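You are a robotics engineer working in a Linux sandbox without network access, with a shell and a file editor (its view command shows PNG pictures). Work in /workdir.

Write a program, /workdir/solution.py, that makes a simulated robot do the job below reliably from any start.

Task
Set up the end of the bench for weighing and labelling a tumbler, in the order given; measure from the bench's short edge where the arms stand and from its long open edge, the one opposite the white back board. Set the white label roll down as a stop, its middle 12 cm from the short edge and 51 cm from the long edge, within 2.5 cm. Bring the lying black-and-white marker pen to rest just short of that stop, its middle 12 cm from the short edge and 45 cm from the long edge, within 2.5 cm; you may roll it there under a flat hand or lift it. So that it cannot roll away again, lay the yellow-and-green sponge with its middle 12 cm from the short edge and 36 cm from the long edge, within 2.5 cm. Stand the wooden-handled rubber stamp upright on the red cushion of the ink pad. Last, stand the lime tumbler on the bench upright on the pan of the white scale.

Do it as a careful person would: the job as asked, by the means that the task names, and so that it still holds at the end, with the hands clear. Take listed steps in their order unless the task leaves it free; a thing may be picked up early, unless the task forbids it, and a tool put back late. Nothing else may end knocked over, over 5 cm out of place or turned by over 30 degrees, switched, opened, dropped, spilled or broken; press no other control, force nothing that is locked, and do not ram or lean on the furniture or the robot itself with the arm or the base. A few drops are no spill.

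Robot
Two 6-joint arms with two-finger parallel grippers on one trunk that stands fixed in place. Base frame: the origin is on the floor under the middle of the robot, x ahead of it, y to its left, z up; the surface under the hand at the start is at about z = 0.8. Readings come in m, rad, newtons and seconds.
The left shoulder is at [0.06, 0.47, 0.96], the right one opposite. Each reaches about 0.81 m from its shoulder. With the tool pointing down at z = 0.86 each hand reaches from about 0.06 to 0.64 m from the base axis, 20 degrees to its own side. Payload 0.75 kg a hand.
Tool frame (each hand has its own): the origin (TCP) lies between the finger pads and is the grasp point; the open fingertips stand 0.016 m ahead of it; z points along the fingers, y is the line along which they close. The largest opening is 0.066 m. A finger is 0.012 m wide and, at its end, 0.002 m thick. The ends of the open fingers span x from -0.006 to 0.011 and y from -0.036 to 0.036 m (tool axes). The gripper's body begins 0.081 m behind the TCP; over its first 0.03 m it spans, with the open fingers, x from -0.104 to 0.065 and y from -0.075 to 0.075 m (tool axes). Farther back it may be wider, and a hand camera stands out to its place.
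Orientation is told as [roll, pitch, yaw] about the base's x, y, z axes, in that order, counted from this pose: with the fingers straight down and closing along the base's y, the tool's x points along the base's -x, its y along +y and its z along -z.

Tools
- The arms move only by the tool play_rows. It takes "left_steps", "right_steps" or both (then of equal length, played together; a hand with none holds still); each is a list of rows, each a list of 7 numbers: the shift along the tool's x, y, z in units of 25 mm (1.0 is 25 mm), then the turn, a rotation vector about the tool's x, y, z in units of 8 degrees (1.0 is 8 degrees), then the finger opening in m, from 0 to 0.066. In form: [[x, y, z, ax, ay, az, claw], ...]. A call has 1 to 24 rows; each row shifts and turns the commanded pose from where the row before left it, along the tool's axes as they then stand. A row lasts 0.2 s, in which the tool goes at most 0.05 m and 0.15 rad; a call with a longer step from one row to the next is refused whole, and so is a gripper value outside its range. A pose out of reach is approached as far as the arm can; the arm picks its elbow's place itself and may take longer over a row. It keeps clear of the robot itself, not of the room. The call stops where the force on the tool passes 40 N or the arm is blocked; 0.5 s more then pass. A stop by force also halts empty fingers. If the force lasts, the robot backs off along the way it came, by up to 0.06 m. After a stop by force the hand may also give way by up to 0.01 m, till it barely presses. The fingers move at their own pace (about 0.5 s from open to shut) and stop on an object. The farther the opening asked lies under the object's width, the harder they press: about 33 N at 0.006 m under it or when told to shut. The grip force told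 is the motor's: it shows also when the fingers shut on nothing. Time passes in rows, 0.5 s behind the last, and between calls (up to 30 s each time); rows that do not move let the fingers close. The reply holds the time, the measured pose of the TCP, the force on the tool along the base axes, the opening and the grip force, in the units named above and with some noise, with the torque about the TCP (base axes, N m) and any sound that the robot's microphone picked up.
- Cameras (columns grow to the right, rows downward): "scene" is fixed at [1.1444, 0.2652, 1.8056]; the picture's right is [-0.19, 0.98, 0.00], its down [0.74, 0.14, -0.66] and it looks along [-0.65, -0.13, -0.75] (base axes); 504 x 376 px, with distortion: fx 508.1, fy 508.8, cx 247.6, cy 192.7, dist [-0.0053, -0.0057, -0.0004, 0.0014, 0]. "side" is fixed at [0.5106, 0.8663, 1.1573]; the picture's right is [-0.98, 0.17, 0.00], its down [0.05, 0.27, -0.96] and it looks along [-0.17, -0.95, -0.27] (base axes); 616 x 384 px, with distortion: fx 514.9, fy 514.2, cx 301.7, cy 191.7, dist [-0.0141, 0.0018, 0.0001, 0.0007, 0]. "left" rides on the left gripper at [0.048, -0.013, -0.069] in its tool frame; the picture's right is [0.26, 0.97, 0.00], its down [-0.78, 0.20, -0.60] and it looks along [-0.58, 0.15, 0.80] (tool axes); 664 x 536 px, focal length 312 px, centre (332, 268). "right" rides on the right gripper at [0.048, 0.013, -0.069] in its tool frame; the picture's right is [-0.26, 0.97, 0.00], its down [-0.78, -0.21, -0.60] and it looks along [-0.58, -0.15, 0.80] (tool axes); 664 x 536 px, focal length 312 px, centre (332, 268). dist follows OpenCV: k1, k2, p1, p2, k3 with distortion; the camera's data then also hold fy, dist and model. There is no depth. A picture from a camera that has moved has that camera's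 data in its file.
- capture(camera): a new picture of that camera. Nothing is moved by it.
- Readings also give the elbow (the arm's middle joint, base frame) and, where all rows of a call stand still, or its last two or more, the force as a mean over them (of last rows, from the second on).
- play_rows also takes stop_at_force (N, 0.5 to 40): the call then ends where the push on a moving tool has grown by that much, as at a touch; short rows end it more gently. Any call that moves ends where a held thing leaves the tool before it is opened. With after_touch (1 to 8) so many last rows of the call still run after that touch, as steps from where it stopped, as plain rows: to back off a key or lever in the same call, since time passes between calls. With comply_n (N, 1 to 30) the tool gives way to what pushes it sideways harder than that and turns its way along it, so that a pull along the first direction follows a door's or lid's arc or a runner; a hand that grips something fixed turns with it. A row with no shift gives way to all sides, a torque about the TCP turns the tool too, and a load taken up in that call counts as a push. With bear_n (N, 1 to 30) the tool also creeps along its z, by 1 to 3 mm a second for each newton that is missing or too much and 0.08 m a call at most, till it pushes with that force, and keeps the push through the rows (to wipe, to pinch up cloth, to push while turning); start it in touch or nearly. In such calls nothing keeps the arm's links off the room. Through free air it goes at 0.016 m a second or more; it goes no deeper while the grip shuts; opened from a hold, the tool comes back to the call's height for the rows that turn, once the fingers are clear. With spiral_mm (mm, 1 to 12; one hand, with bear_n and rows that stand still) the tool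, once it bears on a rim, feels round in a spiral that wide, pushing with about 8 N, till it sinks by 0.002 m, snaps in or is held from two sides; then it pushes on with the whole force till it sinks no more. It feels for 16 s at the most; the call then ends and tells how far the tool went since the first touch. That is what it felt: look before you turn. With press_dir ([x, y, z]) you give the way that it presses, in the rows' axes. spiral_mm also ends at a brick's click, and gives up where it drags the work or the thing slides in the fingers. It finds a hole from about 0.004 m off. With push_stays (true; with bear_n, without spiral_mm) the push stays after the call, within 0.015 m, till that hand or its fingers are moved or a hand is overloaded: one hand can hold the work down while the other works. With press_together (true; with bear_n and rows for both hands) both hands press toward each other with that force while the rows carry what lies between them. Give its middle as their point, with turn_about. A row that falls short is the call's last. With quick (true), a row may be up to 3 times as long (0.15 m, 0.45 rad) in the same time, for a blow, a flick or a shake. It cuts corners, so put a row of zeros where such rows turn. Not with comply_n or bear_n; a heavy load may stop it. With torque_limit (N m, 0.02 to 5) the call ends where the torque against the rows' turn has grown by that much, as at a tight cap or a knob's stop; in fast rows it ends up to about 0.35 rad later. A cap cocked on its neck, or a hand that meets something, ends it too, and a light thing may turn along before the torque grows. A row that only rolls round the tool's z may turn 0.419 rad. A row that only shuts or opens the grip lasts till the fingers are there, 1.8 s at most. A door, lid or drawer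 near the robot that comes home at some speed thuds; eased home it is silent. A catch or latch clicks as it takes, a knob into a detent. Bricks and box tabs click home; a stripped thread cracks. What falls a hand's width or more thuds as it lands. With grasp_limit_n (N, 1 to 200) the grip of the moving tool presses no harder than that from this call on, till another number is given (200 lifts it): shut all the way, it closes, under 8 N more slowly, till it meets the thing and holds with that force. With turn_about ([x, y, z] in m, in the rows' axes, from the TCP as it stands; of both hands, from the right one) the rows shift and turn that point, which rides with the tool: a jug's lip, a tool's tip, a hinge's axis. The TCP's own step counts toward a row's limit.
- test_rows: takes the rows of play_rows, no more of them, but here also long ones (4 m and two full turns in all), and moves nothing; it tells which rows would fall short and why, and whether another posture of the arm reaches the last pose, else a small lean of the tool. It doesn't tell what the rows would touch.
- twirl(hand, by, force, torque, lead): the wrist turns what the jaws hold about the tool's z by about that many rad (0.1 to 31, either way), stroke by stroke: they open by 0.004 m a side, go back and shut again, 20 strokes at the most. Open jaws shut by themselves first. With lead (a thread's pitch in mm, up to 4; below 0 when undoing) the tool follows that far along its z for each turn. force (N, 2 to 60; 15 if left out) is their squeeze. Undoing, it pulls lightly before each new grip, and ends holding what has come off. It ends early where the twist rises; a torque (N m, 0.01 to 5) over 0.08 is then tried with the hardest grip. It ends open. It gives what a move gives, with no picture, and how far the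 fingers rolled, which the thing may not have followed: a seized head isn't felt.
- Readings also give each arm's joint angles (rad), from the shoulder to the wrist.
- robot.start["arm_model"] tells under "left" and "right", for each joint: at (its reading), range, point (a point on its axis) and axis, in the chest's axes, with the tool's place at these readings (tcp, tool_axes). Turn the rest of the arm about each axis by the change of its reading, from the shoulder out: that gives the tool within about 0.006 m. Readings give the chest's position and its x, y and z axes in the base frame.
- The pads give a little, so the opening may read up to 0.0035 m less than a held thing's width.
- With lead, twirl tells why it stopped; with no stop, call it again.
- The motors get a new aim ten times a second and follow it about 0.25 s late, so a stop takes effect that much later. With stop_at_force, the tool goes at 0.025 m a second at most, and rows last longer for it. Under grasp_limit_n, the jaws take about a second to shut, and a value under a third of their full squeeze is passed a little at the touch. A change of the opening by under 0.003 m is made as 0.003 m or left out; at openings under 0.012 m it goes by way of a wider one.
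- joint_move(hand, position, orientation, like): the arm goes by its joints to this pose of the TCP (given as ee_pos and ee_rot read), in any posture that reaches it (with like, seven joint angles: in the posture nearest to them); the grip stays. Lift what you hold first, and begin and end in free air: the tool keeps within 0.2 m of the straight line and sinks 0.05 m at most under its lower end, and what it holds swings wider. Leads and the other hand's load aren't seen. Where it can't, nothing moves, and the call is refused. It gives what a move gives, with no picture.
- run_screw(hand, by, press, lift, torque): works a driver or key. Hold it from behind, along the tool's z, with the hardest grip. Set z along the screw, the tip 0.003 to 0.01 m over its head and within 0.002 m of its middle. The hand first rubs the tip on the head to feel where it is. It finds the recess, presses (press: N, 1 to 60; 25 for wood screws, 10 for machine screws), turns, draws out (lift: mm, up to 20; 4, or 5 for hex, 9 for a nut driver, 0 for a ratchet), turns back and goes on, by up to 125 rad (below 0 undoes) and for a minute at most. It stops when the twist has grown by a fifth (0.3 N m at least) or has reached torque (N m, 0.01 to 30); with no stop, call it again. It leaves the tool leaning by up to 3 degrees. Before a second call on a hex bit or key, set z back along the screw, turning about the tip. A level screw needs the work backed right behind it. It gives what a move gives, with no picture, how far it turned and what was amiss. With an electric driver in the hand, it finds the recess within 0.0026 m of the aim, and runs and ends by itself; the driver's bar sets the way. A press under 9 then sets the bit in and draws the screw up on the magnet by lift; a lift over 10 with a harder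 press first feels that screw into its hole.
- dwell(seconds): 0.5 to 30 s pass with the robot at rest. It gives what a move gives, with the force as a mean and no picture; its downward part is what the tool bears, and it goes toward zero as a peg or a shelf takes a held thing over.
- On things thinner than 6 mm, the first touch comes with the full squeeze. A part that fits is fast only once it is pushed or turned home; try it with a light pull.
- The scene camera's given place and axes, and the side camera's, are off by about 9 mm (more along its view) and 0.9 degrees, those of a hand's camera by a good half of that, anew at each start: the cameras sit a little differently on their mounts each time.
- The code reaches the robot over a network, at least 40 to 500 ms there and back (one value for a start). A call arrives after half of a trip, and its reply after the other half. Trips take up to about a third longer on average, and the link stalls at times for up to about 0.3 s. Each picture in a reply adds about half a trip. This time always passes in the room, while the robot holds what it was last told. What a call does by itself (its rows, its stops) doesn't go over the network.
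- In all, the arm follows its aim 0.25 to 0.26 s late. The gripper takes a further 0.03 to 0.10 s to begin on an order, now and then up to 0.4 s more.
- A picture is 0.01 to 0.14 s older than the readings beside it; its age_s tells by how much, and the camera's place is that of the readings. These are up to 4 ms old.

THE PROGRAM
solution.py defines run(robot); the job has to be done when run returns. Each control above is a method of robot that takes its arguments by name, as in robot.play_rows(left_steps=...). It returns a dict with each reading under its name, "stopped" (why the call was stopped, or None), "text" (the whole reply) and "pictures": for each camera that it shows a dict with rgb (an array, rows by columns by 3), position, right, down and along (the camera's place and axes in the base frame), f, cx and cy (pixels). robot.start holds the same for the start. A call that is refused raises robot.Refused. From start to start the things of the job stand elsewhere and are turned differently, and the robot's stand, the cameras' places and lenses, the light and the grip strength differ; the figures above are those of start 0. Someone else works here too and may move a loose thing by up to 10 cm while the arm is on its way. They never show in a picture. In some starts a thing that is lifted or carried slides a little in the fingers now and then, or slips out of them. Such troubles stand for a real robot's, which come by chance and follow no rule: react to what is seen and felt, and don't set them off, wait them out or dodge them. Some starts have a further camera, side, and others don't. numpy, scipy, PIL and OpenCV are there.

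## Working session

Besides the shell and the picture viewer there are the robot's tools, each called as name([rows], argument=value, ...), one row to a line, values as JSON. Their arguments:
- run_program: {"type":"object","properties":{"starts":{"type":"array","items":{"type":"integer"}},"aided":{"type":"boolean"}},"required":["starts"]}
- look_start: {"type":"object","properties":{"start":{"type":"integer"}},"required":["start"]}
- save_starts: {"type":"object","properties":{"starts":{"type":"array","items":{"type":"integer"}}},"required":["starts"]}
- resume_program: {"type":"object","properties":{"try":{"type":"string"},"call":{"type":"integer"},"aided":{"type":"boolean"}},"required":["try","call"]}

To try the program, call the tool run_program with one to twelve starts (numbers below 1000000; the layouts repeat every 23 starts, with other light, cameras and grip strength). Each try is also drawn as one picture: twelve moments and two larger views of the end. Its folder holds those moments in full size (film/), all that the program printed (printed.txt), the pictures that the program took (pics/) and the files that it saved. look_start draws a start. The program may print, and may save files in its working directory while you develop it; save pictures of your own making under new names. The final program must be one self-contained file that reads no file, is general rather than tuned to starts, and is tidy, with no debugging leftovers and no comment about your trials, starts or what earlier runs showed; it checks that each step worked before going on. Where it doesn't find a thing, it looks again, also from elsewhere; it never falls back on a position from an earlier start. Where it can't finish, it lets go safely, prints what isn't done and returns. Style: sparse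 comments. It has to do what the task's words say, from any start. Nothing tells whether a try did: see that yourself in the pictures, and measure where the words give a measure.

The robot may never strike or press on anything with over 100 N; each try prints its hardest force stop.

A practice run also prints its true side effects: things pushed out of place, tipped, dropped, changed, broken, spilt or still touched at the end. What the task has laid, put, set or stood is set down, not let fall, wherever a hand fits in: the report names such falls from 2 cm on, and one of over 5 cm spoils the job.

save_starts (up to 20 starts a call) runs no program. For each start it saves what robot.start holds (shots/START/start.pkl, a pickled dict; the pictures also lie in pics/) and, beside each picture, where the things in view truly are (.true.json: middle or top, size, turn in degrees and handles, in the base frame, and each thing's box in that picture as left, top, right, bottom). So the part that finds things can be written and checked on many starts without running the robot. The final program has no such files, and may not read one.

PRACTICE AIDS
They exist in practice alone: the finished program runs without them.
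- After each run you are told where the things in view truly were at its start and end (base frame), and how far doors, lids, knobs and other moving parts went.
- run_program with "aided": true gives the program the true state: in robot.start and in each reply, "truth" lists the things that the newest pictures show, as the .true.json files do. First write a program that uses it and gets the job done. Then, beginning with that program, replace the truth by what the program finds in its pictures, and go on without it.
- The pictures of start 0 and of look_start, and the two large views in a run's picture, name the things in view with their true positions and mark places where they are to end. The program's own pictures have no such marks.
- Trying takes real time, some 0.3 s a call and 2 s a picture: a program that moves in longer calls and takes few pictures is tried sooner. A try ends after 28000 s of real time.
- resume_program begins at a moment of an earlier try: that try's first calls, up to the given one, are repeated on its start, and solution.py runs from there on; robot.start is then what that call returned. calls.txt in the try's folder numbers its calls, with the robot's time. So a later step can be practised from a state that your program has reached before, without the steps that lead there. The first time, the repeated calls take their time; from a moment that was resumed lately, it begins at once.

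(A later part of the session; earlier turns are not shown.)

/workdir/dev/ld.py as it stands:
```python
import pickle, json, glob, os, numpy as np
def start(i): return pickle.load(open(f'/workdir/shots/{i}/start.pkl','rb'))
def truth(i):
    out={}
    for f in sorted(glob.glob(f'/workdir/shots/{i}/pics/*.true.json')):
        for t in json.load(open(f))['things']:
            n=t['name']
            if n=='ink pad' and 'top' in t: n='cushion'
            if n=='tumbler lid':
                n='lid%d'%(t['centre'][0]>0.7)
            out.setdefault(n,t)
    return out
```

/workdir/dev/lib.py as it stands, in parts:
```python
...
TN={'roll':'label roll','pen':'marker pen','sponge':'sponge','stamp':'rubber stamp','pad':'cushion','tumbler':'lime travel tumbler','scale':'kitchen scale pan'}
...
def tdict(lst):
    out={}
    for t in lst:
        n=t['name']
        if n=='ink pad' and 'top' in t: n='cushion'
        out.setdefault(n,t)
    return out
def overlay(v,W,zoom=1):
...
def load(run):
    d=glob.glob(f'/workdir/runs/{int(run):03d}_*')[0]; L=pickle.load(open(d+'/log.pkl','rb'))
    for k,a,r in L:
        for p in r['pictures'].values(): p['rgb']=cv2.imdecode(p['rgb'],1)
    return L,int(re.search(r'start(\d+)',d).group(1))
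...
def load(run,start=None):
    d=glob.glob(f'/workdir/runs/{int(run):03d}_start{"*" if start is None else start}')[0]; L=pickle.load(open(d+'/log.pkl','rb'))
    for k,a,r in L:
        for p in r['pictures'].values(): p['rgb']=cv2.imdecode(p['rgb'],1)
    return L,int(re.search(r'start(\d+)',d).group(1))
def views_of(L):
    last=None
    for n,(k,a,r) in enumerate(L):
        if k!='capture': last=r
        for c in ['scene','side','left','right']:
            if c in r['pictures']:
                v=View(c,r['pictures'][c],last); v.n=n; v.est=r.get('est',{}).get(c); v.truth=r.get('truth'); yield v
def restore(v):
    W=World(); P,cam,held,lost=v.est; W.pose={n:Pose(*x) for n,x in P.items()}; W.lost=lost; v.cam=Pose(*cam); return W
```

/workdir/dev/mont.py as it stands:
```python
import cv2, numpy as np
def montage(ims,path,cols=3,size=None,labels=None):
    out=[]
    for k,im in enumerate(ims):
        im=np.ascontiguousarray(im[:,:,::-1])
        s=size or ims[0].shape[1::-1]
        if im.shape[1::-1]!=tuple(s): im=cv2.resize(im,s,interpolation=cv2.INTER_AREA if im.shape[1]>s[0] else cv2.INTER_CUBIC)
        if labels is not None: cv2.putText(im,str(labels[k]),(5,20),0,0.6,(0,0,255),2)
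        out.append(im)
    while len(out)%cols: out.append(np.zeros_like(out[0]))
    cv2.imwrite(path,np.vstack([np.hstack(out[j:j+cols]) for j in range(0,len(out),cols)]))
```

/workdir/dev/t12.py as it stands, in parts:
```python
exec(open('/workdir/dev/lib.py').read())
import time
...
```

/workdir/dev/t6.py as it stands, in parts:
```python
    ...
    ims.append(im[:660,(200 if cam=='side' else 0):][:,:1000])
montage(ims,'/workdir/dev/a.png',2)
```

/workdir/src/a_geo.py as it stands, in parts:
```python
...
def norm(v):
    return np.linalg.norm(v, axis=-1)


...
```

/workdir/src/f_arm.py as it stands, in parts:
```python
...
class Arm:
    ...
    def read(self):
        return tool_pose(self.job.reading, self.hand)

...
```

```bash
cd /workdir && cat runs/009_start0/notes.txt | sed -n 10,175p | cut -c1-150
```

```text
  6   look left pespSC [-3, -5, 3] [1.8, -3.8, -5.1]
  7     move 0.03 [-112.2, 34.6, 1.6] miss [0.7, 0.4, -0.9, 0.1, 0.4, -0.3]
  8   look left ropespstsc [-3, 0, 4] [0.9, -4.2, -4.9]
  9     move 0.03 [58.5, 89.2, 57.7] miss [-1.6, -2.0, 1.5, 0.5, -0.3, -0.3]
 10   look left rosppatusc [-5, 7, 6] [1.9, -4.0, -4.4]
 11   look scene ropespstpatusc
 12   look side ropesppatusc
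 12    option roll right [105.0, 0.0, 20.0] 65.0 [0.0, 0.0, 0.0] 0.9874 0.1934
 12 PLAN roll right 
 13     move 0.03 [60.3, 431.2, -222.5] miss [2.1, -1.5, 0.2, 1.4, -0.1, -0.4]
 14   look right ropespsttu [-1, -2, 1] [-1.2, 0.8, 0.4]
 15     move 0.012 [-1.9, 15.7, -54.8] miss [-1.0, -0.1, -0.5, 0.1, 0.2, 0.2]
 16   look right ROpesttu [-2, -1, 1] [-1.2, 0.9, 0.4]
 16 MISHAP something has moved
 19     move 0.01 [3.9, -14.8, 42.3] miss [2.0, -2.6, 1.9, -0.2, -0.3, -0.4]
 20     move 0.015 [3.7, -13.3, 37.5] miss [-0.8, 0.0, -0.2, 0.0, -0.0, -0.0]
 21   look right ropespsttu [-1, -2, 1] [-1.2, 1.0, 0.4]
 22   look scene pespstpatusc
 23   look side ropesppatusc
 23    option roll right [75.0, 0.0, 35.0] 95.0 [0.0, 0.0, 0.0] 2.1354 0.3382
 23 PLAN roll right 
 24     move 0.03 [-44.8, 67.1, -29.7] miss [-0.7, 2.2, -1.4, 0.4, 0.1, 0.1]
 25   look right ropesttu [-4, -1, 1] [-0.0, 0.5, -0.3]
 26     move 0.012 [12.0, 35.6, -49.8] miss [-1.2, 0.1, -1.2, -0.4, 0.6, 0.2]
 27     move 0.012 [-1.2, 0.1, -1.2] miss [0.6, -0.1, 0.0, -0.0, -0.1, -0.0]
 28   look right ropetu [-3, -1, -1] [0.3, 0.4, 0.0]
 29     move 0.012 [-0.6, -2.4, 1.2] miss [-0.7, -1.2, 2.2, 0.0, -0.4, 0.1]
 30     move 0.012 [-0.7, -1.2, 2.2] miss [0.7, 1.5, 0.8, -0.0, 0.1, -0.2]
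 31     move 0.012 [0.7, 1.5, 0.8] miss [-0.3, -0.8, -3.3, -0.1, 0.3, -0.2]
 32     move 0.007 [7.2, 27.0, -44.2] miss [-0.0, 0.3, 0.2, 0.1, -0.2, 0.5]
 34   gripped 0.0564 33.0 [0.092, -0.2439, -0.0182, 1.175, -0.6872, 3.7936]
 35     move 0.01 [0.0, 0.0, 27.6] miss [1.3, 0.3, 6.5, 0.3, -0.4, -0.1]
 35   lifted 0.0564 33.3
 36   look right tu [-2, 1, -2] [-0.2, -0.0, -0.4]
 37     move 0.02 [8.1, -236.4, 7.5] miss [1.4, -1.1, -3.4, -0.4, 0.0, 0.0]
 37   carried 0.0564 32.9
 38   look scene pespstpatusc
 39   look right patu [-5, -1, 2] [-0.5, 1.4, 0.8]
 40     move 0.008 [4.2, 0.4, -22.6] miss [0.8, 0.8, -1.4, 0.0, -0.5, -0.0]
 41     move 0.012 [0.8, 0.8, -3.4] miss [-0.6, -0.2, -1.2, -0.3, 0.2, -0.2]
 42     move 0.004 [-0.6, -0.2, -17.2] miss [-1.8, -2.1, -6.7, -0.7, 0.1, 0.4]
 42   set [-1.8031, -2.1386, -0.6836, -12.3858, 2.1836, 6.4671]
 45     move 0.01 [2.2, -29.2, 40.5] miss [0.5, -1.1, 4.2, 0.0, -0.2, -0.2]
 46     move 0.015 [1.9, -23.4, 32.4] miss [-0.6, 0.4, 0.1, -0.1, 0.1, 0.2]
 47   look right rostpatu [-4, -1, 1] [-0.3, 1.4, 1.0]
 47 PLACED roll [2.7973, 4.4398, 0.1193]
 47    option pen left [-0.0, -8.0, 12.0] 7.0 [-0.0049, 0.0049, 0.0] 3.4354 0.4439
 47 PLAN pen left 
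 48     move 0.03 [-55.0, -266.1, 249.4] miss [-2.6, 2.0, 2.6, -0.8, -0.4, -0.1]
 49     move 0.03 [-1.3, -160.2, -247.1] miss [5.3, -0.2, -0.2, -0.7, -0.0, 0.4]
 50   look left pespsc [-5, -5, 4] [1.3, -4.6, -6.2]
 51     move 0.012 [18.4, 1.2, -55.8] miss [0.4, 0.2, 0.0, 0.1, 0.2, -0.2]
 52   look left pespsc [-5, -3, 2] [1.0, -4.6, -6.7]
 53     move 0.012 [1.0, -0.2, 1.3] miss [-0.3, 0.9, 0.2, 0.3, 0.2, -0.1]
 55     move 0.007 [4.4, -2.4, -24.2] miss [1.2, -0.8, -0.8, -0.2, -0.2, 0.3]
 57   gripped 0.0155 32.6 [0.0591, 0.1391, -0.3121, -2.4349, -1.8142, 5.3128]
 58     move 0.01 [0.0, 0.0, 28.5] miss [-0.5, 0.0, 1.1, -0.1, -0.1, 0.1]
 58   lifted 0.0154 32.8
 59   look left sc [-5, -3, 3] [1.2, -4.6, -6.7]
 60     move 0.02 [-4.4, -294.3, 0.7] miss [-1.3, -0.6, 0.8, -0.2, 0.7, -0.4]
 60   carried 0.0154 33.7
 61   look scene spstpatusc
 62   look left ropa [-9, -11, 1] [-0.0, -4.2, -5.8]
 63     move 0.008 [2.9, 7.2, -13.7] miss [1.1, -1.7, 1.1, -0.2, -0.1, -0.2]
 64     move 0.012 [1.1, -1.7, -0.9] miss [-0.6, 0.2, -1.4, -0.0, 0.1, 0.3]
 65     move 0.004 [-0.6, 0.2, -17.4] miss [-1.5, 2.2, -5.7, 0.6, 0.2, 0.3]
 65   set [-1.4669, 2.2475, 0.3136, 9.8099, 2.9758, 4.9696]
 68     move 0.01 [-5.6, 2.9, 24.2] miss [-0.6, 0.7, 6.2, -0.3, -0.1, -0.2]
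 69     move 0.015 [-9.0, 4.3, 38.7] miss [0.3, -0.8, 0.7, -0.2, 0.0, 0.1]
 70   look left ropestpa [-9, -9, 0] [-0.1, -4.6, -6.7]
 70 PLACED pen [-2.7153, 6.124, 0.1705]
 70    option sponge left [0.0, 0.0, 10.0] 0.0 [0.0, 0.0, 0.0] 0.5558 0.5729
 70 PLAN sponge left 
 71     move 0.03 [97.1, 384.7, 44.2] miss [2.5, 1.2, -1.9, 1.0, -0.8, -0.1]
 72   look left spsc [-4, 3, 3] [2.9, -4.4, -5.4]
 73     move 0.012 [8.0, -24.5, -63.2] miss [1.3, 0.1, -1.1, 0.0, -0.3, -0.1]
 74     move 0.012 [1.3, 0.1, -1.1] miss [-0.3, 0.9, 0.8, 0.2, 0.1, 0.0]
 75   look left spsc [-4, 3, 2] [3.1, -4.7, -5.5]
 76     move 0.012 [0.3, 1.7, 1.8] miss [-0.5, 0.6, -0.0, -0.0, 0.1, 0.2]
 77     move 0.004 [-0.5, 0.6, -17.0] miss [1.6, -0.7, -0.2, -0.3, -0.2, 0.0]
 79     move 0.004 [1.6, -8.7, -0.2] miss [-0.5, -0.6, -0.3, 0.4, 0.0, 0.2]
 81     move 0.004 [-0.5, -7.0, -7.8] miss [-1.4, 0.3, 0.2, -0.0, 0.2, -0.2]
 83     move 0.007 [-1.4, -0.7, -13.8] miss [1.0, -0.3, -0.2, -0.3, -0.2, -0.1]
 85   gripped 0.0456 6.4 [1.2448, -0.1484, 0.4891, -3.7441, -2.1107, -4.1154]
 86     move 0.01 [0.0, 0.0, 27.9] miss [-1.4, 0.5, 0.5, 0.1, 0.3, -0.1]
 86   lifted 0.0456 5.9
 87   look left  [-4, 3, 2] [3.1, -4.7, -5.5]
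 89     move 0.02 [-92.8, -281.6, 0.5] miss [-0.6, -1.2, 0.1, -0.8, 0.5, 0.4]
 89   carried 0.0456 5.3
 90   look scene ropestpatusc
 91   look left pestPA [-5, -9, 0] [0.7, -3.4, -5.6]
 92     move 0.008 [0.5, 11.8, -14.2] miss [-0.4, -1.8, 0.5, -0.2, -0.3, -0.1]
 93     move 0.012 [-0.4, -1.8, -1.5] miss [-0.2, -0.4, -1.0, 0.1, -0.2, -0.1]
 94     move 0.004 [-0.2, -0.4, -17.0] miss [-0.8, 1.1, -4.6, 0.5, 0.3, -0.1]
 94   set [-0.7677, 1.0621, 1.3604, 8.0064, 5.0768, -1.8035]
 97     move 0.01 [-7.0, -0.0, 39.4] miss [-0.5, -1.6, 7.2, -0.5, -0.1, -0.0]
 98     move 0.015 [-6.9, -0.3, 39.4] miss [-0.3, 0.6, -0.8, -0.0, -0.0, 0.1]
 99   look left pepa [-5, -11, 0] [0.5, -3.7, -5.5]
 99 PLACED sponge [1.0033, -1.0906, 0.2508]
 99    option stamp right [87.0, 0.0, 48.0] 3.0 [0.0, 0.0, 0.0] 2.621 0.4538
 99 PLAN stamp right 
100     move 0.03 [-6.6, 376.8, 255.2] miss [-0.5, 0.2, -1.6, 1.3, -0.3, -0.6]
101     move 0.03 [142.3, 405.5, -210.5] miss [4.1, -0.5, -2.3, 1.0, 0.1, -0.3]
102   look right SPstpatu [-3, 2, 3] [-0.8, 1.2, 1.6]
102 MISHAP something has moved
105     move 0.01 [-1.5, -32.7, 30.9] miss [-1.4, -1.6, 2.1, 0.0, 0.0, 0.0]
106     move 0.015 [-1.4, -29.0, 27.5] miss [0.3, 0.4, -0.3, -0.4, -0.2, 0.1]
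107   look right spstpatu [-3, 0, 3] [-0.8, 1.2, 1.3]
108   look scene ropespstPAtusc
109   look side ropesppatusc
109    option stamp right [41.0, 0.0, 36.0] 49.0 [0.0, 0.0, 0.0] 1.3961 0.3215
109 PLAN stamp right 
110     move 0.03 [-37.0, 95.2, -46.8] miss [0.1, 1.3, -0.4, 0.6, 0.3, -0.2]
111   look right stpatusc [0, 0, 2] [-0.9, 0.7, -0.3]
112     move 0.012 [24.0, 24.7, -48.3] miss [1.7, 0.2, 0.1, 0.6, 0.0, 0.4]
113     move 0.012 [1.7, 0.2, 0.1] miss [-0.9, -0.6, -0.5, -0.4, -0.2, -0.1]
114   look right stpatusc [0, 1, 0] [-0.9, 0.9, 0.1]
115     move 0.012 [-0.8, -1.3, 1.0] miss [-1.4, 0.1, 1.3, 0.0, -0.0, 0.1]
116     move 0.012 [-1.4, 0.1, 1.3] miss [-0.7, -0.1, -0.2, -0.0, 0.1, 0.1]
118     move 0.007 [20.2, 18.1, -36.1] miss [2.0, 0.0, -0.6, -0.1, -0.1, 0.1]
120   gripped 0.0297 33.0 [1.0901, -0.5772, -0.9506, -4.3197, -0.7204, 0.4044]
121     move 0.01 [0.0, 0.0, 28.2] miss [-0.1, 0.3, 4.0, 0.3, -0.2, 0.1]
121   lifted 0.0297 33.2
122   look right patu [0, 1, 1] [-0.9, 0.9, 0.0]
123     move 0.02 [78.7, -99.6, 7.6] miss [1.1, -0.4, 1.0, -0.1, -0.1, -0.1]
123   carried 0.0297 33.3
124   look scene pesppatusc
125   look right pa [-3, 1, 1] [-0.9, -0.1, 0.2]
126     move 0.008 [4.7, -1.2, -5.4] miss [-0.5, -0.1, -3.7, -0.2, 0.4, -0.1]
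127     move 0.012 [-0.5, -0.1, -5.7] miss [-0.1, -0.4, -1.3, -0.3, -0.0, -0.0]
128     move 0.004 [-0.1, -0.4, -17.3] miss [-1.4, -0.5, -7.3, -0.4, 0.5, -0.1]
128   set [-1.3613, -0.4659, -1.2528, -7.4085, 8.6403, -1.1417]
131     move 0.01 [-17.6, -20.4, 36.0] miss [-0.4, -1.4, 4.4, -0.1, 0.0, -0.1]
132     move 0.015 [-15.6, -18.3, 32.0] miss [-0.1, -0.2, -0.6, -0.2, -0.3, -0.0]
133   look right stpatusc [-2, 2, 1] [-0.9, 1.2, 0.4]
133 PLACED stamp [1.215, -3.3164, 0.2324]
133    option tumbler left [-30.0, 0.0, 40.0] -30.0 [0.0, 0.0, 0.0] 0.7136 0.3674
133 PLAN tumbler left 
134     move 0.03 [-198.7, -346.1, 200.6] miss [-1.3, 3.5, 3.4, -0.8, -0.1, 0.4]
135     move 0.03 [16.4, -235.1, -97.9] miss [3.5, 1.1, -0.0, -1.1, 0.2, 0.6]
136   look left rostpatusc [-11, -7, 8] [1.7, -5.4, -5.8]
137     move 0.012 [42.7, -20.0, -54.0] miss [0.1, -0.2, -0.8, -0.0, 0.3, -0.0]
138   look left stpatusc [-11, -8, 7] [1.8, -5.4, -5.8]
139     move 0.007 [44.5, -25.3, -61.6] miss [1.5, -1.2, 1.8, 0.2, -0.4, -0.2]
141   gripped 0.0554 32.6 [-0.0277, -1.0685, 1.2665, 5.7017, -8.0022, -7.9653]
142     move 0.01 [0.0, 0.0, 27.7] miss [0.6, 0.2, 3.7, -0.2, 0.0, 0.2]
142   lifted 0.0554 33.1
143   look left stpasc [-11, -9, 7] [1.9, -5.3, -6.0]
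144     move 0.02 [177.1, 35.2, 11.8] miss [-0.1, 1.0, 0.2, 0.3, -0.4, 0.0]
144   carried 0.0554 33.0
145   look scene ropepasc
146   look left  [-11, -9, 7] [1.9, -5.3, -6.0]
147     move 0.008 [-0.2, 1.1, -5.8] miss [0.6, -0.6, 1.6, -0.1, -0.3, 0.0]
148     move 0.004 [0.6, -0.6, -16.4] miss [-1.7, 0.6, -6.4, 0.3, 0.4, 0.1]
148   set [-1.6692, 0.5679, -0.3588, 5.5356, 7.7911, 1.6388]
151     move 0.01 [-44.7, 26.3, 60.9] miss [-0.6, -0.2, 3.9, -0.1, -0.2, -0.0]
152     move 0.015 [-22.2, 13.1, 30.6] miss [0.3, -0.6, -0.6, 0.1, 0.2, 0.0]
153   look left tu [-10, -10, 7] [3.4, -5.6, -5.8]
153 PLACED tumbler [1.912, -0.1867, -0.3063]
154     move 0.03 [-209.2, 203.5, 98.7] miss [-2.0, -0.5, 0.8, 0.3, -0.4, 0.2]
155   look scene ropesppatusc
156   look side rostpatusc
```

View /workdir/runs/009_start18/film.png

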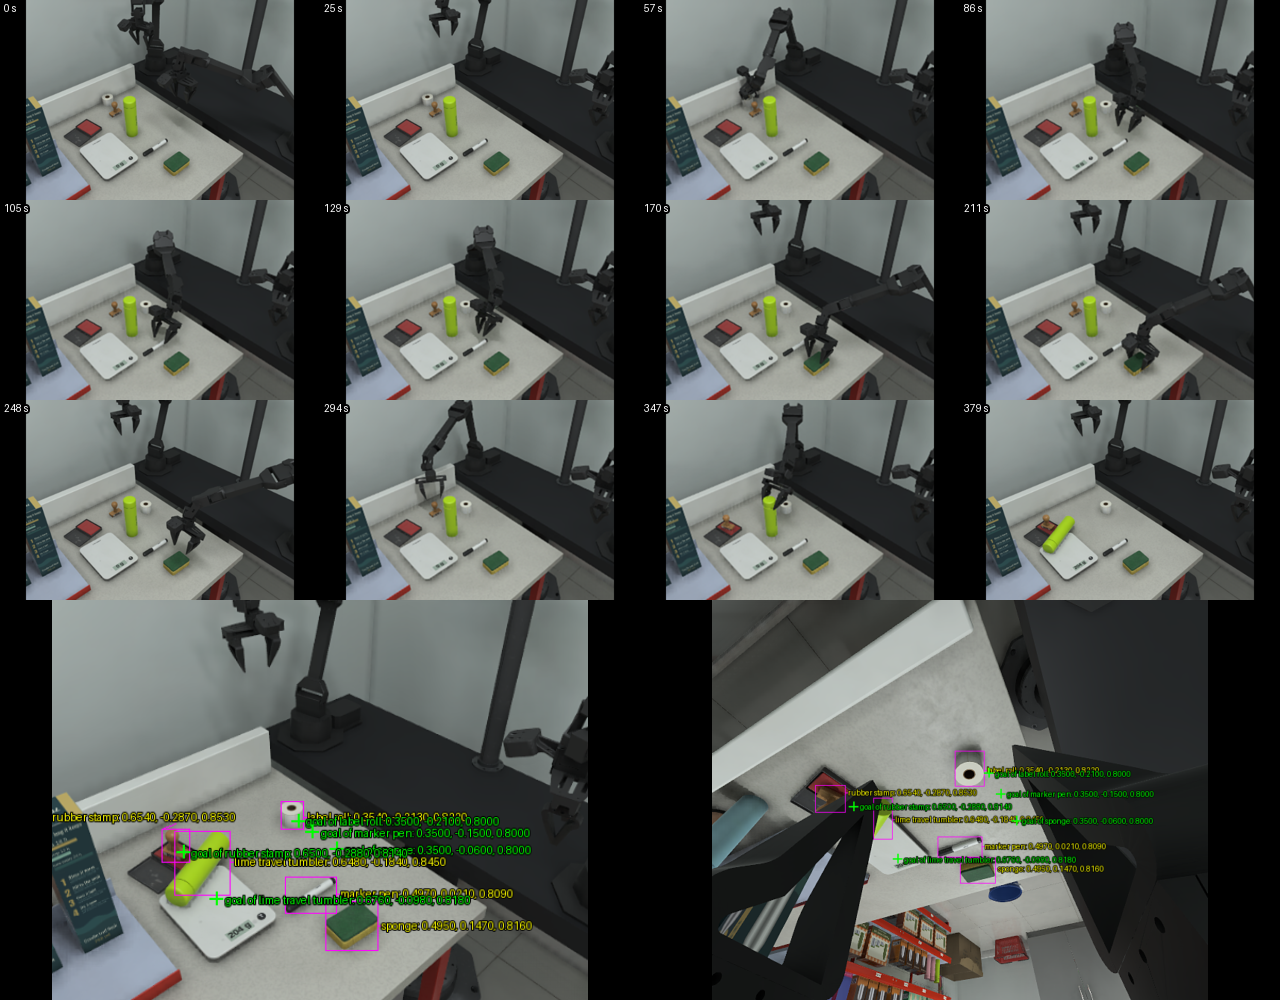

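```bash
cd /workdir && cat > dev/tr.py <<'E'
# truth changes over a run + estimate errors
exec(open('/workdir/dev/lib.py').read())
L,i=load(sys.argv[1],sys.argv[2]); last={}
for n,(k,a,r) in enumerate(L):
    for name,t in tdict(r.get('truth') or []).items():
        if name not in TN.values(): continue
        c=np.array(t.get('centre',t.get('top')))
        if name in last and (norm(c-last[name][0])>0.0025 or abs((t.get('tilt') or 0)-(last[name][2] or 0))>2): print(last[name][1],'->',n,name,(1000*(c-last[name][0])).round(),'z',c[2],'tilt',t.get('tilt'),'yaw',t.get('yaw'))
        last[name]=(c,n,t.get('tilt'))
E
cat > dev/sh.py <<'E'
# show pictures of a run with the estimate: sh.py run start n n n
exec(open('/workdir/dev/lib.py').read())
L,i=load(sys.argv[1],sys.argv[2]); want=[int(x) for x in sys.argv[3:]]; ims=[]
for v in views_of(L):
    if v.n in want:
        im=overlay(v,restore(v)) if v.est else np.uint8(np.clip(v.im*150,0,255))
        im=cv2.resize(im,(620,500)); cv2.putText(im,f'{v.n} {v.name}',(5,20),0,0.7,(255,255,0),2); ims.append(im)
c=2 if len(ims) in (2,4) else 3
while len(ims)%c: ims.append(0*ims[0])
cv2.imwrite('/workdir/dev/a.png',np.vstack([np.hstack(ims[k:k+c]) for k in range(0,len(ims),c)])[:,:,::-1])
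E
python dev/tr.py 9 0; echo; python dev/tr.py 9 18; grep -v "^ *[0-9]* *move" runs/009_start18/notes.txt | cut -c1-150; tail -22 runs/009_start18/notes.txt | cut -c1-150
```

```text
14 -> 15 label roll [-17.  87.   0.] z 0.822 tilt 0 yaw 32.0
34 -> 35 label roll [-2.  0. 21.] z 0.843 tilt 0 yaw 32.0
36 -> 37 label roll [   6. -233.   11.] z 0.855 tilt 2 yaw 53.0
39 -> 40 label roll [  3.   0. -20.] z 0.835 tilt 2 yaw 52.0
40 -> 41 label roll [ 1.  1. -3.] z 0.832 tilt 2 yaw 53.0
41 -> 42 label roll [  2.   3. -10.] z 0.822 tilt 0 yaw 52.0
57 -> 58 marker pen [ 1.  0. 28.] z 0.837 tilt 0 yaw 0.0
59 -> 60 marker pen [  -8. -299.   -2.] z 0.835 tilt 1 yaw 8.0
62 -> 63 marker pen [  2.  10. -15.] z 0.82 tilt 0 yaw 7.0
63 -> 64 marker pen [ 2. -2.  1.] z 0.821 tilt 0 yaw 6.0
64 -> 65 marker pen [  1.  -3. -12.] z 0.809 tilt 0 yaw 6.0
68 -> 69 label roll [ 1. -5.  0.] z 0.822 tilt 0 yaw 52.0
80 -> 81 sponge [ 0. -7.  0.] z 0.816 tilt None yaw None
85 -> 86 sponge [ 1.  0. 27.] z 0.843 tilt None yaw None
87 -> 88 sponge [-110. -281.   -2.] z 0.841 tilt None yaw None
88 -> 89 sponge [13. -6.  0.] z 0.841 tilt None yaw None
91 -> 92 sponge [  1.  14. -14.] z 0.827 tilt None yaw None
93 -> 94 sponge [  0.  -2. -10.] z 0.816 tilt None yaw None
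96 -> 97 sponge [-1.  3.  4.] z 0.82 tilt None yaw None
97 -> 98 sponge [-6.  3. 34.] z 0.854 tilt None yaw None
99 -> 100 sponge [ -4. 112. -38.] z 0.816 tilt None yaw None
120 -> 121 rubber stamp [ 0. -1. 24.] z 0.863 tilt 0 yaw -94.0
122 -> 123 rubber stamp [ 75. -98.   5.] z 0.869 tilt 0 yaw -87.0
125 -> 126 rubber stamp [ 5.  0. -2.] z 0.867 tilt 1 yaw -87.0
126 -> 127 rubber stamp [-1.  0. -4.] z 0.863 tilt 1 yaw -87.0
127 -> 128 rubber stamp [  2.   0. -10.] z 0.853 tilt 1 yaw -87.0
141 -> 142 lime travel tumbler [ 1.  1. 25.] z 0.922 tilt 1 yaw -86.0
143 -> 144 lime travel tumbler [181.  39.  11.] z 0.933 tilt 1 yaw -84.0
146 -> 147 lime travel tumbler [-1.  2. -8.] z 0.925 tilt 2 yaw -84.0
147 -> 148 lime travel tumbler [ 2. -1. -9.] z 0.916 tilt 2 yaw -84.0
149 -> 150 lime travel tumbler [ 0.  3. -1.] z 0.915 tilt 0 yaw -85.0

23 -> 24 label roll [2. 2. 1.] z 0.823 tilt 0 yaw 113.0
25 -> 26 label roll [-111.  179.    1.] z 0.824 tilt 4 yaw 153.0
28 -> 29 label roll [-2.  2. -2.] z 0.822 tilt 0 yaw 152.0
29 -> 30 label roll [0. 3. 0.] z 0.822 tilt 0 yaw 152.0
99 -> 100 sponge [0. 3. 0.] z 0.816 tilt None yaw None
122 -> 123 sponge [ 0. -3.  0.] z 0.816 tilt None yaw None
165 -> 166 sponge [ 0. -3.  0.] z 0.816 tilt None yaw None
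190 -> 191 rubber stamp [ 1.  2. 27.] z 0.866 tilt 0 yaw -179.0
192 -> 193 rubber stamp [159.   7.  -4.] z 0.862 tilt 2 yaw 114.0
195 -> 196 rubber stamp [3. 1. 1.] z 0.863 tilt 1 yaw 113.0
196 -> 197 rubber stamp [  2.   1. -10.] z 0.853 tilt 0 yaw 113.0
213 -> 214 lime travel tumbler [-2. -2. -1.] z 0.897 tilt 0 yaw -147.0
215 -> 216 lime travel tumbler [118.  -2.  18.] z 0.915 tilt 27 yaw -111.0
220 -> 221 lime travel tumbler [-10. -11.  -9.] z 0.906 tilt 40 yaw -111.0
221 -> 222 lime travel tumbler [-2.  0. -6.] z 0.9 tilt 42 yaw -110.0
223 -> 224 lime travel tumbler [-2.  0. -5.] z 0.895 tilt 43 yaw -110.0
224 -> 225 lime travel tumbler [-1.  0. -4.] z 0.891 tilt 44 yaw -109.0
225 -> 226 lime travel tumbler [-1.  0. -3.] z 0.888 tilt 45 yaw -109.0
226 -> 227 lime travel tumbler [ 35. -48. -42.] z 0.846 tilt 90 yaw -62.0
227 -> 228 lime travel tumbler [-3.  5. -1.] z 0.845 tilt 89 yaw -59.0
  0   look scene ROPESPSTPATU
  0   look side ropespstpatu
  0   look left pespSC [3, 1, 2] [2.0, 0.1, -1.7]
  0   look right ropespstpa [-3, 1, 8] [3.1, 1.7, 2.9]
  2   look right pestpa [-3, 0, 6] [3.0, 2.5, 2.2]
  4   look right ropespsttusc [1, -2, 8] [3.8, 0.8, 3.1]
  6   look left sp [5, 3, 4] [1.7, 0.2, -1.9]
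  8   look left pespsc [4, 5, 6] [1.8, 0.1, -2.0]
 10   look left ropespstpatusc [2, 8, 4] [1.3, 0.8, -1.9]
 11   look scene ropespstpatusc
 12   look side ropespstpatusc
 12    option roll right [-75.0, 0.0, 35.0] -35.0 [0.0, 0.0, 0.0] 6.2623 0.4246
 12 PLAN roll right 
 15   look right ro [-4, -8, -3] [3.7, 3.4, 1.8]
 18   look right ro [-3, -9, -5] [3.0, 3.4, 1.7]
 23   gripped 0.057 21.0 [0.5265, -0.528, -0.4977, 0.2233, -4.7012, -2.7153]
 24   lifted 0.0566 20.9
 25   look right  [-3, -9, -5] [3.0, 3.4, 1.7]
 26   carried 0.0566 20.8
 27   look scene pespstpatusc
 28   look right  [-2, -9, -5] [3.0, 3.4, 1.7]
 33   set [1.0933, -3.7816, 11.9445, -8.5217, 3.8216, -2.9969]
 38   look right rosttu [-5, -8, -5] [0.1, 3.6, -0.6]
 38 PLACED roll [2.8638, -0.9584, -0.0194]
 38    option pen right [-0.0, 8.0, 34.0] -14.0 [0.0, 0.0, 0.0] 4.5053 0.2668
 38 PLAN pen right 
 40   look right pesptusc [3, -4, -2] [0.2, 2.9, 0.6]
 43   look right peSPsc [4, -5, -2] [0.3, 2.6, 0.4]
 43 MISHAP something has moved
 48   look right peSPtusc [4, -6, -2] [0.3, 2.8, 0.7]
 49   look scene ropespstpatusc
 50   look side ropesppatusc
 50    option pen right [0.0, 8.0, 34.0] -7.0 [0.0, 0.0, 0.0] 3.864 0.2604
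 50 PLAN pen right 
 52   look right pesptusc [4, -5, -2] [0.2, 2.8, 0.6]
 56   look right peSPsc [4, -6, -3] [0.4, 2.6, 0.5]
 56 MISHAP something has moved
 61   look right peSPtusc [4, -6, -3] [0.3, 2.8, 0.8]
 62   look scene ropespstpatusc
 63   look side ropesppatusc
 63    option pen right [0.0, 8.0, 34.0] -7.0 [0.0, 0.0, 0.0] 3.8617 0.2604
 63 PLAN pen right 
 65   look right pesptusc [4, -5, -3] [0.2, 2.8, 0.6]
 69   look right peSPsc [4, -6, -3] [0.4, 2.6, 0.5]
 69 MISHAP something has moved
 74   look right peSPtusc [4, -6, -3] [0.2, 2.7, 0.8]
 75   look scene ropespstpatusc
 76   look side ropesppatusc
 76    option pen right [0.0, 8.0, 34.0] -7.0 [0.0, 0.0, 0.0] 3.8682 0.2599
 76 PLAN pen right 
 78   look right pesptusc [4, -5, -3] [0.2, 2.8, 0.7]
 80   look right peSPsc [4, -6, -3] [0.4, 2.5, 0.6]
 80 MISHAP something has moved
 85   look right peSPtusc [4, -6, -2] [0.3, 2.8, 0.8]
 86   look scene ropespstpatusc
 87   look side ropesppatusc
 87    option sponge left [0.0, 0.0, 30.0] -12.0 [0.0, 0.0, 0.0] 2.1531 0.3168
 87 PLAN sponge left 
 90   look left pesp [5, 5, 2] [2.9, 0.4, -1.5]
 93   look left sp [5, 5, 1] [2.8, 0.4, -1.5]
104   STOPPED stopped in row 2 (left hand): the held thing left the tool; the commanded pose is now the measured one
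104 MISHAP stopped in row 2 (left hand): the held thing left the tool
109   look left pesp [6, -1, 0] [4.0, 0.1, -1.7]
110   look scene ropesppatusc
111   look side ropesppasc
111    option sponge left [0.0, 0.0, 20.0] -12.0 [0.0, 0.0, 0.0] 1.8252 0.3173
111 PLAN sponge left 
113   look left pesp [3, 4, -1] [2.6, 0.4, -2.3]
116   look left pesp [2, 2, 0] [2.2, -0.2, -2.4]
127   STOPPED stopped in row 2 (left hand): the held thing left the tool; the commanded pose is now the measured one
127 MISHAP stopped in row 2 (left hand): the held thing left the tool
132   look left pesp [5, 6, 0] [2.2, 0.5, -1.9]
133   look scene ropesppatusc
134   look side ropespsc
134    option sponge left [-0.0, 0.0, 20.0] -12.0 [0.0, 0.0, 0.0] 1.8662 0.317
134 PLAN sponge left 
136   look left pesp [3, 4, -1] [2.5, 0.5, -2.1]
139   look left pesp [3, 4, -1] [2.3, 0.2, -2.2]
148   STOPPED stopped in row 2 (left hand): the held thing left the tool; the commanded pose is now the measured one
148 MISHAP stopped in row 2 (left hand): the held thing left the tool
153   look left pesp [5, 9, 1] [1.7, 0.6, -1.7]
154   look scene ropesppatusc
155   look side rospsc
155    option sponge left [-1.0, 0.0, 20.0] -12.0 [0.0, 0.0, 0.0] 1.8533 0.3149
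155 PLAN sponge left 
157   look left pesp [3, 5, -1] [2.4, 0.5, -2.1]
161   look left pesp [3, 5, -1] [2.1, 0.3, -2.1]
170   STOPPED stopped in row 2 (left hand): the held thing left the tool; the commanded pose is now the measured one
170 MISHAP stopped in row 2 (left hand): the held thing left the tool
175   look left pesp [5, 9, 1] [1.6, 0.7, -1.5]
176   look scene ropespstpatusc
177   look side ropespsc
177    option stamp right [60.0, 0.0, 24.0] -8.0 [0.0, 0.0, 0.0] 2.0438 0.407
177 PLAN stamp right 
180   look right rostpatusc [6, -3, 7] [2.9, -0.8, 0.3]
184   look right stpatusc [7, -3, 6] [2.8, -0.4, -0.2]
190   gripped 0.03 20.8 [0.7853, 0.9989, -0.1174, -1.2138, 2.8681, 0.2438]
191   lifted 0.03 20.6
192   look right pasc [6, -4, 6] [2.8, -0.3, -0.3]
193   carried 0.03 21.3
194   look scene ropesppatusc
195   look right pa [3, -4, 2] [2.6, 0.7, 0.5]
197   set [-1.5277, -1.0862, 0.1916, -2.5511, 10.7725, -3.6168]
202   look right stpa [2, -3, 1] [2.8, 1.0, 0.9]
202 PLACED stamp [0.2604, -3.678, 0.504]
202    option tumbler right [15.0, 0.0, 50.0] 35.0 [-0.0156, -0.0156, 0.0] 2.317 0.357
202 PLAN tumbler right 
204   look right stpatusc [3, -7, -4] [0.1, 2.3, 0.1]
207   look right stpatusc [5, -9, -3] [0.2, 1.8, -0.3]
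213   gripped 0.0551 21.2 [-1.2385, -1.663, -0.9119, -4.7001, 6.6773, -5.0964]
214   lifted 0.0551 21.0
215   look right stpasc [7, -9, -2] [0.5, 1.8, -0.2]
216   carried 0.0533 20.3
217   look scene ropespstpasc
218   look right  [7, -9, -2] [0.5, 1.8, -0.2]
225   set [0.2822, -0.6131, 26.1592, -0.4797, -2.5625, 4.9308]
230   look right  [7, -9, -2] [0.5, 1.8, -0.2]
230 PLACED tumbler [-18.7487, -14.5003, -0.3321]
232   look scene ropespstsc
233   look side ropespstsc
214     move 0.01 [0.0, 0.0, 27.7] miss [0.0, 1.6, 1.3, -0.0, -0.4, 0.0]
214   lifted 0.0551 21.0
215   look right stpasc [7, -9, -2] [0.5, 1.8, -0.2]
216     move 0.02 [146.8, 14.3, 8.2] miss [2.1, -1.6, 4.8, 0.1, -0.4, -0.0]
216   carried 0.0533 20.3
217   look scene ropespstpasc
218   look right  [7, -9, -2] [0.5, 1.8, -0.2]
219     move 0.008 [2.0, -1.5, -1.1] miss [1.5, -1.2, -1.0, -0.2, -0.5, -0.2]
220     move 0.012 [1.5, -1.2, -3.0] miss [-1.0, -1.0, -2.5, -0.5, 0.2, 0.2]
221     move 0.004 [-1.0, -1.0, -18.5] miss [-0.1, 1.4, 1.0, 0.7, 0.2, -0.2]
222     move 0.004 [-0.1, 1.4, -4.0] miss [-0.1, 1.0, 3.6, 0.4, -0.3, -0.2]
223     move 0.004 [-0.1, 1.0, -1.4] miss [-0.6, 0.4, -1.0, -0.1, 0.1, 0.1]
224     move 0.004 [-0.6, 0.4, -6.0] miss [0.6, 0.6, -0.2, -0.1, -0.1, 0.2]
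225     move 0.004 [0.6, 0.6, -5.2] miss [0.3, -0.6, 0.2, -0.0, -0.1, 0.3]
225   set [0.2822, -0.6131, 26.1592, -0.4797, -2.5625, 4.9308]
228     move 0.01 [-43.6, -31.4, 44.9] miss [0.0, -2.4, 10.4, 0.8, -0.5, -0.3]
229     move 0.015 [-24.6, -17.7, 26.1] miss [-1.9, 0.5, -2.1, -0.2, -0.0, -0.0]
230   look right  [7, -9, -2] [0.5, 1.8, -0.2]
230 PLACED tumbler [-18.7487, -14.5003, -0.3321]
231     move 0.03 [-297.2, -263.6, 152.7] miss [-1.1, 0.8, -3.1, -0.5, -0.4, 0.3]
232   look scene ropespstsc
233   look side ropespstsc
```

```bash
cd /workdir && sed -n '/ 12 PLAN roll/,/ 38 PLACED/p;/ 87 PLAN sponge/,/^111/p' runs/009_start18/notes.txt | cut -c1-150; python - <<'E'
exec(open('/workdir/dev/lib.py').read())
L,_=load(9,18)
for n in list(range(22,35))+list(range(98,106))+list(range(211,218)):
    k,a,r=L[n]
    h='left' if 90<n<110 else 'right'
    t=tdict(r['truth']).get('sponge' if h=='left' else 'label roll' if n<50 else 'lime travel tumbler',{})
    print(n,k,len(a.get(h+'_steps',[])),r.get('clock'),r.get(h+'_ee_pos'),r.get(h+'_opening'),r.get(h+'_gripper_force'),r.get(h+'_contact_force'),t.get('centre'),t.get('tilt'),[x for x in r if 'sound' in x or 'hear' in x])
print(L[104][2]['text'][-400:])
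E
python dev/sh.py 9 18 22 25 28 212 215 218
```

```text
 12 PLAN roll right 
 14     move 0.03 [149.2, 79.0, -233.9] miss [2.8, -1.7, 3.5, 0.3, -0.6, -0.3]
 15   look right ro [-4, -8, -3] [3.7, 3.4, 1.8]
 16     move 0.012 [17.6, -28.2, -34.2] miss [2.0, -0.8, -0.1, 0.2, -0.2, 0.1]
 17     move 0.012 [2.0, -0.8, -0.1] miss [-0.5, 0.4, 0.6, -0.1, 0.0, 0.3]
 18   look right ro [-3, -9, -5] [3.0, 3.4, 1.7]
 19     move 0.012 [-1.7, 2.3, 3.1] miss [-0.3, 1.7, 0.2, 0.3, 0.2, -0.1]
 20     move 0.012 [-0.3, 1.7, 0.2] miss [0.1, -0.7, -0.0, -0.2, 0.2, 0.1]
 21     move 0.007 [7.5, -28.4, -41.0] miss [0.8, -1.0, -0.6, -0.2, -0.2, 0.1]
 23   gripped 0.057 21.0 [0.5265, -0.528, -0.4977, 0.2233, -4.7012, -2.7153]
 24     move 0.01 [0.0, 0.0, 27.7] miss [-1.6, -1.1, 0.5, -0.3, 0.2, -0.1]
 24   lifted 0.0566 20.9
 25   look right  [-3, -9, -5] [3.0, 3.4, 1.7]
 26     move 0.02 [-113.9, 190.2, 0.5] miss [-0.6, 4.2, -0.6, 0.7, 0.2, 0.2]
 26   carried 0.0566 20.8
 27   look scene pespstpatusc
 28   look right  [-2, -9, -5] [3.0, 3.4, 1.7]
 29     move 0.008 [-7.7, 4.1, -16.6] miss [-5.7, 2.7, -13.0, 0.0, 1.7, 0.7]
 30     move 0.012 [-5.7, 2.7, -15.0] miss [-4.9, -0.2, -8.3, -0.6, 1.1, -0.3]
 31     move 0.004 [-4.9, -0.2, -24.3] miss [-1.0, -3.2, -0.9, -0.7, 0.2, -0.1]
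 32     move 0.004 [-1.0, -3.2, -5.9] miss [0.8, -3.7, 0.2, -0.5, -0.0, -0.1]
 33     move 0.004 [0.8, -3.7, -4.8] miss [1.1, -3.8, -4.1, -0.5, 0.2, -0.2]
 33   set [1.0933, -3.7816, 11.9445, -8.5217, 3.8216, -2.9969]
 36     move 0.01 [-23.7, 16.2, 40.9] miss [-1.4, 0.9, 6.6, 0.4, -0.2, -0.3]
 37     move 0.015 [-18.9, 13.1, 32.7] miss [-0.6, -1.0, -0.3, -0.0, 0.1, -0.0]
 38   look right rosttu [-5, -8, -5] [0.1, 3.6, -0.6]
 38 PLACED roll [2.8638, -0.9584, -0.0194]
 87 PLAN sponge left 
 88     move 0.03 [-130.8, -431.6, 245.4] miss [-1.2, -2.1, -2.5, -0.9, -0.5, -0.1]
 89     move 0.03 [139.5, -288.4, -230.6] miss [6.6, 3.8, -3.6, -0.8, 0.6, 0.2]
 90   look left pesp [5, 5, 2] [2.9, 0.4, -1.5]
 91     move 0.012 [31.0, 18.5, -52.7] miss [-1.4, -0.0, 0.6, -0.2, 0.0, -0.3]
 92     move 0.012 [-1.4, -0.0, 0.6] miss [0.0, 0.2, 1.3, 0.2, -0.0, 0.2]
 93   look left sp [5, 5, 1] [2.8, 0.4, -1.5]
 94     move 0.012 [0.5, -0.0, 1.9] miss [0.5, -0.1, 1.6, 0.2, -0.1, 0.1]
 95     move 0.012 [0.5, -0.1, 1.6] miss [0.1, -0.7, 0.1, -0.2, 0.1, 0.1]
 96     move 0.004 [0.1, -0.7, -16.9] miss [-0.5, 0.2, -3.6, 0.0, 0.0, -0.1]
 98     move 0.004 [-0.5, 8.2, -3.6] miss [-0.0, 0.6, 2.0, -0.2, -0.1, -0.0]
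100     move 0.004 [-0.1, 7.2, -5.5] miss [-0.6, -0.6, -0.5, 0.2, -0.0, -0.4]
102     move 0.007 [-0.6, 0.4, -14.5] miss [-1.0, 0.7, -1.3, 0.3, 0.1, 0.1]
104   STOPPED stopped in row 2 (left hand): the held thing left the tool; the commanded pose is now the measured one
104 MISHAP stopped in row 2 (left hand): the held thing left the tool
107     move 0.01 [-20.2, 0.1, 34.5] miss [-1.5, -0.2, 1.8, -0.0, -0.0, -0.4]
108     move 0.015 [-20.2, -0.0, 34.5] miss [0.0, -0.6, 0.5, -0.1, 0.1, 0.1]
109   look left pesp [6, -1, 0] [4.0, 0.1, -1.7]
110   look scene ropesppatusc
111   look side ropesppasc
22 capture 0 None None None None None [0.466, -0.399, 0.822] 0 []
23 play_rows 3 53.4 [0.4738, -0.3937, 0.8369] 0.057 21.0 [-4.3, -1.0, 4.6] [0.466, -0.399, 0.822] 0 []
24 play_rows 9 57.1 [0.4754, -0.3926, 0.8641] 0.0566 20.9 [7.2, 5.2, -6.3] [0.468, -0.397, 0.823] 0 []
25 capture 0 None None None None None [0.468, -0.397, 0.823] 0 []
26 play_rows 18 61.6 [0.3621, -0.2066, 0.8652] 0.0566 20.8 [-4.8, -10.6, 1.1] [0.357, -0.218, 0.824] 4 []
27 capture 0 None None None None None [0.357, -0.218, 0.824] 4 []
28 capture 0 None None None None None [0.357, -0.218, 0.824] 4 []
29 play_rows 9 64.8 [0.3601, -0.2052, 0.8616] 0.0566 21.1 [1.2, -0.9, 19.8] [0.355, -0.216, 0.822] 0 []
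30 play_rows 6 66.6 [0.3593, -0.2023, 0.8549] 0.0566 20.9 [2.3, -6.9, 27.8] [0.355, -0.213, 0.822] 0 []
31 play_rows 13 69.9 [0.3554, -0.1993, 0.8315] 0.057 21.2 [1.8, -7.6, 27.6] [0.355, -0.213, 0.822] 0 []
32 play_rows 6 71.7 [0.3536, -0.1988, 0.8254] 0.057 20.9 [1.8, -4.4, 25.8] [0.354, -0.213, 0.822] 0 []
33 play_rows 6 73.5 [0.3533, -0.1987, 0.8247] 0.057 21.2 [0.9, 0.9, 32.1] [0.354, -0.213, 0.822] 0 []
34 play_rows 2 74.5 [0.3531, -0.1985, 0.8247] 0.0566 20.8 [-1.5, -2.6, 3.8] [0.354, -0.213, 0.822] 0 []
98 play_rows 9 172.4 [0.4946, 0.1497, 0.8433] 0.0659 0.1 [13.1, -15.9, -5.2] [0.497, 0.155, 0.816] None []
99 capture 0 None None None None None [0.497, 0.155, 0.816] None []
100 play_rows 15 176.2 [0.4951, 0.1575, 0.8383] 0.0659 0.1 [10.1, -10.8, -6.6] [0.497, 0.158, 0.816] None []
101 capture 0 None None None None None [0.497, 0.158, 0.816] None []
102 play_rows 9 178.8 [0.4955, 0.1572, 0.8251] 0.0659 0.1 [3.0, -3.4, 6.2] [0.497, 0.158, 0.816] None []
103 capture 0 None None None None None [0.497, 0.158, 0.816] None []
104 play_rows 3 180.6 [0.4956, 0.1578, 0.8244] 0.0444 6.4 [0.3, 0.3, 2.0] [0.497, 0.159, 0.816] None []
105 capture 0 None None None None None [0.497, 0.159, 0.816] None []
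211 play_rows 4 342.3 [0.5108, -0.1153, 0.9502] 0.0659 0.0 [-10.6, -9.7, 1.3] [0.513, -0.126, 0.897] 0 []
212 capture 0 None None None None None [0.513, -0.126, 0.897] 0 []
213 play_rows 3 343.9 [0.5119, -0.1142, 0.9506] 0.0551 21.2 [1.5, 4.5, 3.9] [0.515, -0.125, 0.898] 1 []
214 play_rows 9 346.9 [0.5119, -0.1158, 0.977] 0.0551 21.0 [1.4, -0.4, -7.7] [0.513, -0.127, 0.897] 0 []
215 capture 0 None None None None None [0.513, -0.127, 0.897] 0 []
216 play_rows 14 350.7 [0.6566, -0.0999, 0.9804] 0.0533 20.3 [-24.0, -12.0, -4.7] [0.631, -0.129, 0.915] 27 []
217 capture 0 None None None None None [0.631, -0.129, 0.915] 27 []
ight_gripper_force: 0.1
right_joint angles: [0.232, -0.365, 0.0, 1.609, 0.0, 1.845, -1.065]
right_elbow: [0.01, -0.482, 1.2609]
left joints allow a turn about the tool's z of: [4.189, -1.745]
chest position: [-0.0001, 0.0001, 0.9601]
chest axes: [[1.0, 0.0, 0.0], [0.0, 1.0, 0.0], [0.0, 0.0, 1.0]]
stopped in row 2 (left hand): the held thing left the tool; the commanded pose is now the measured one
```

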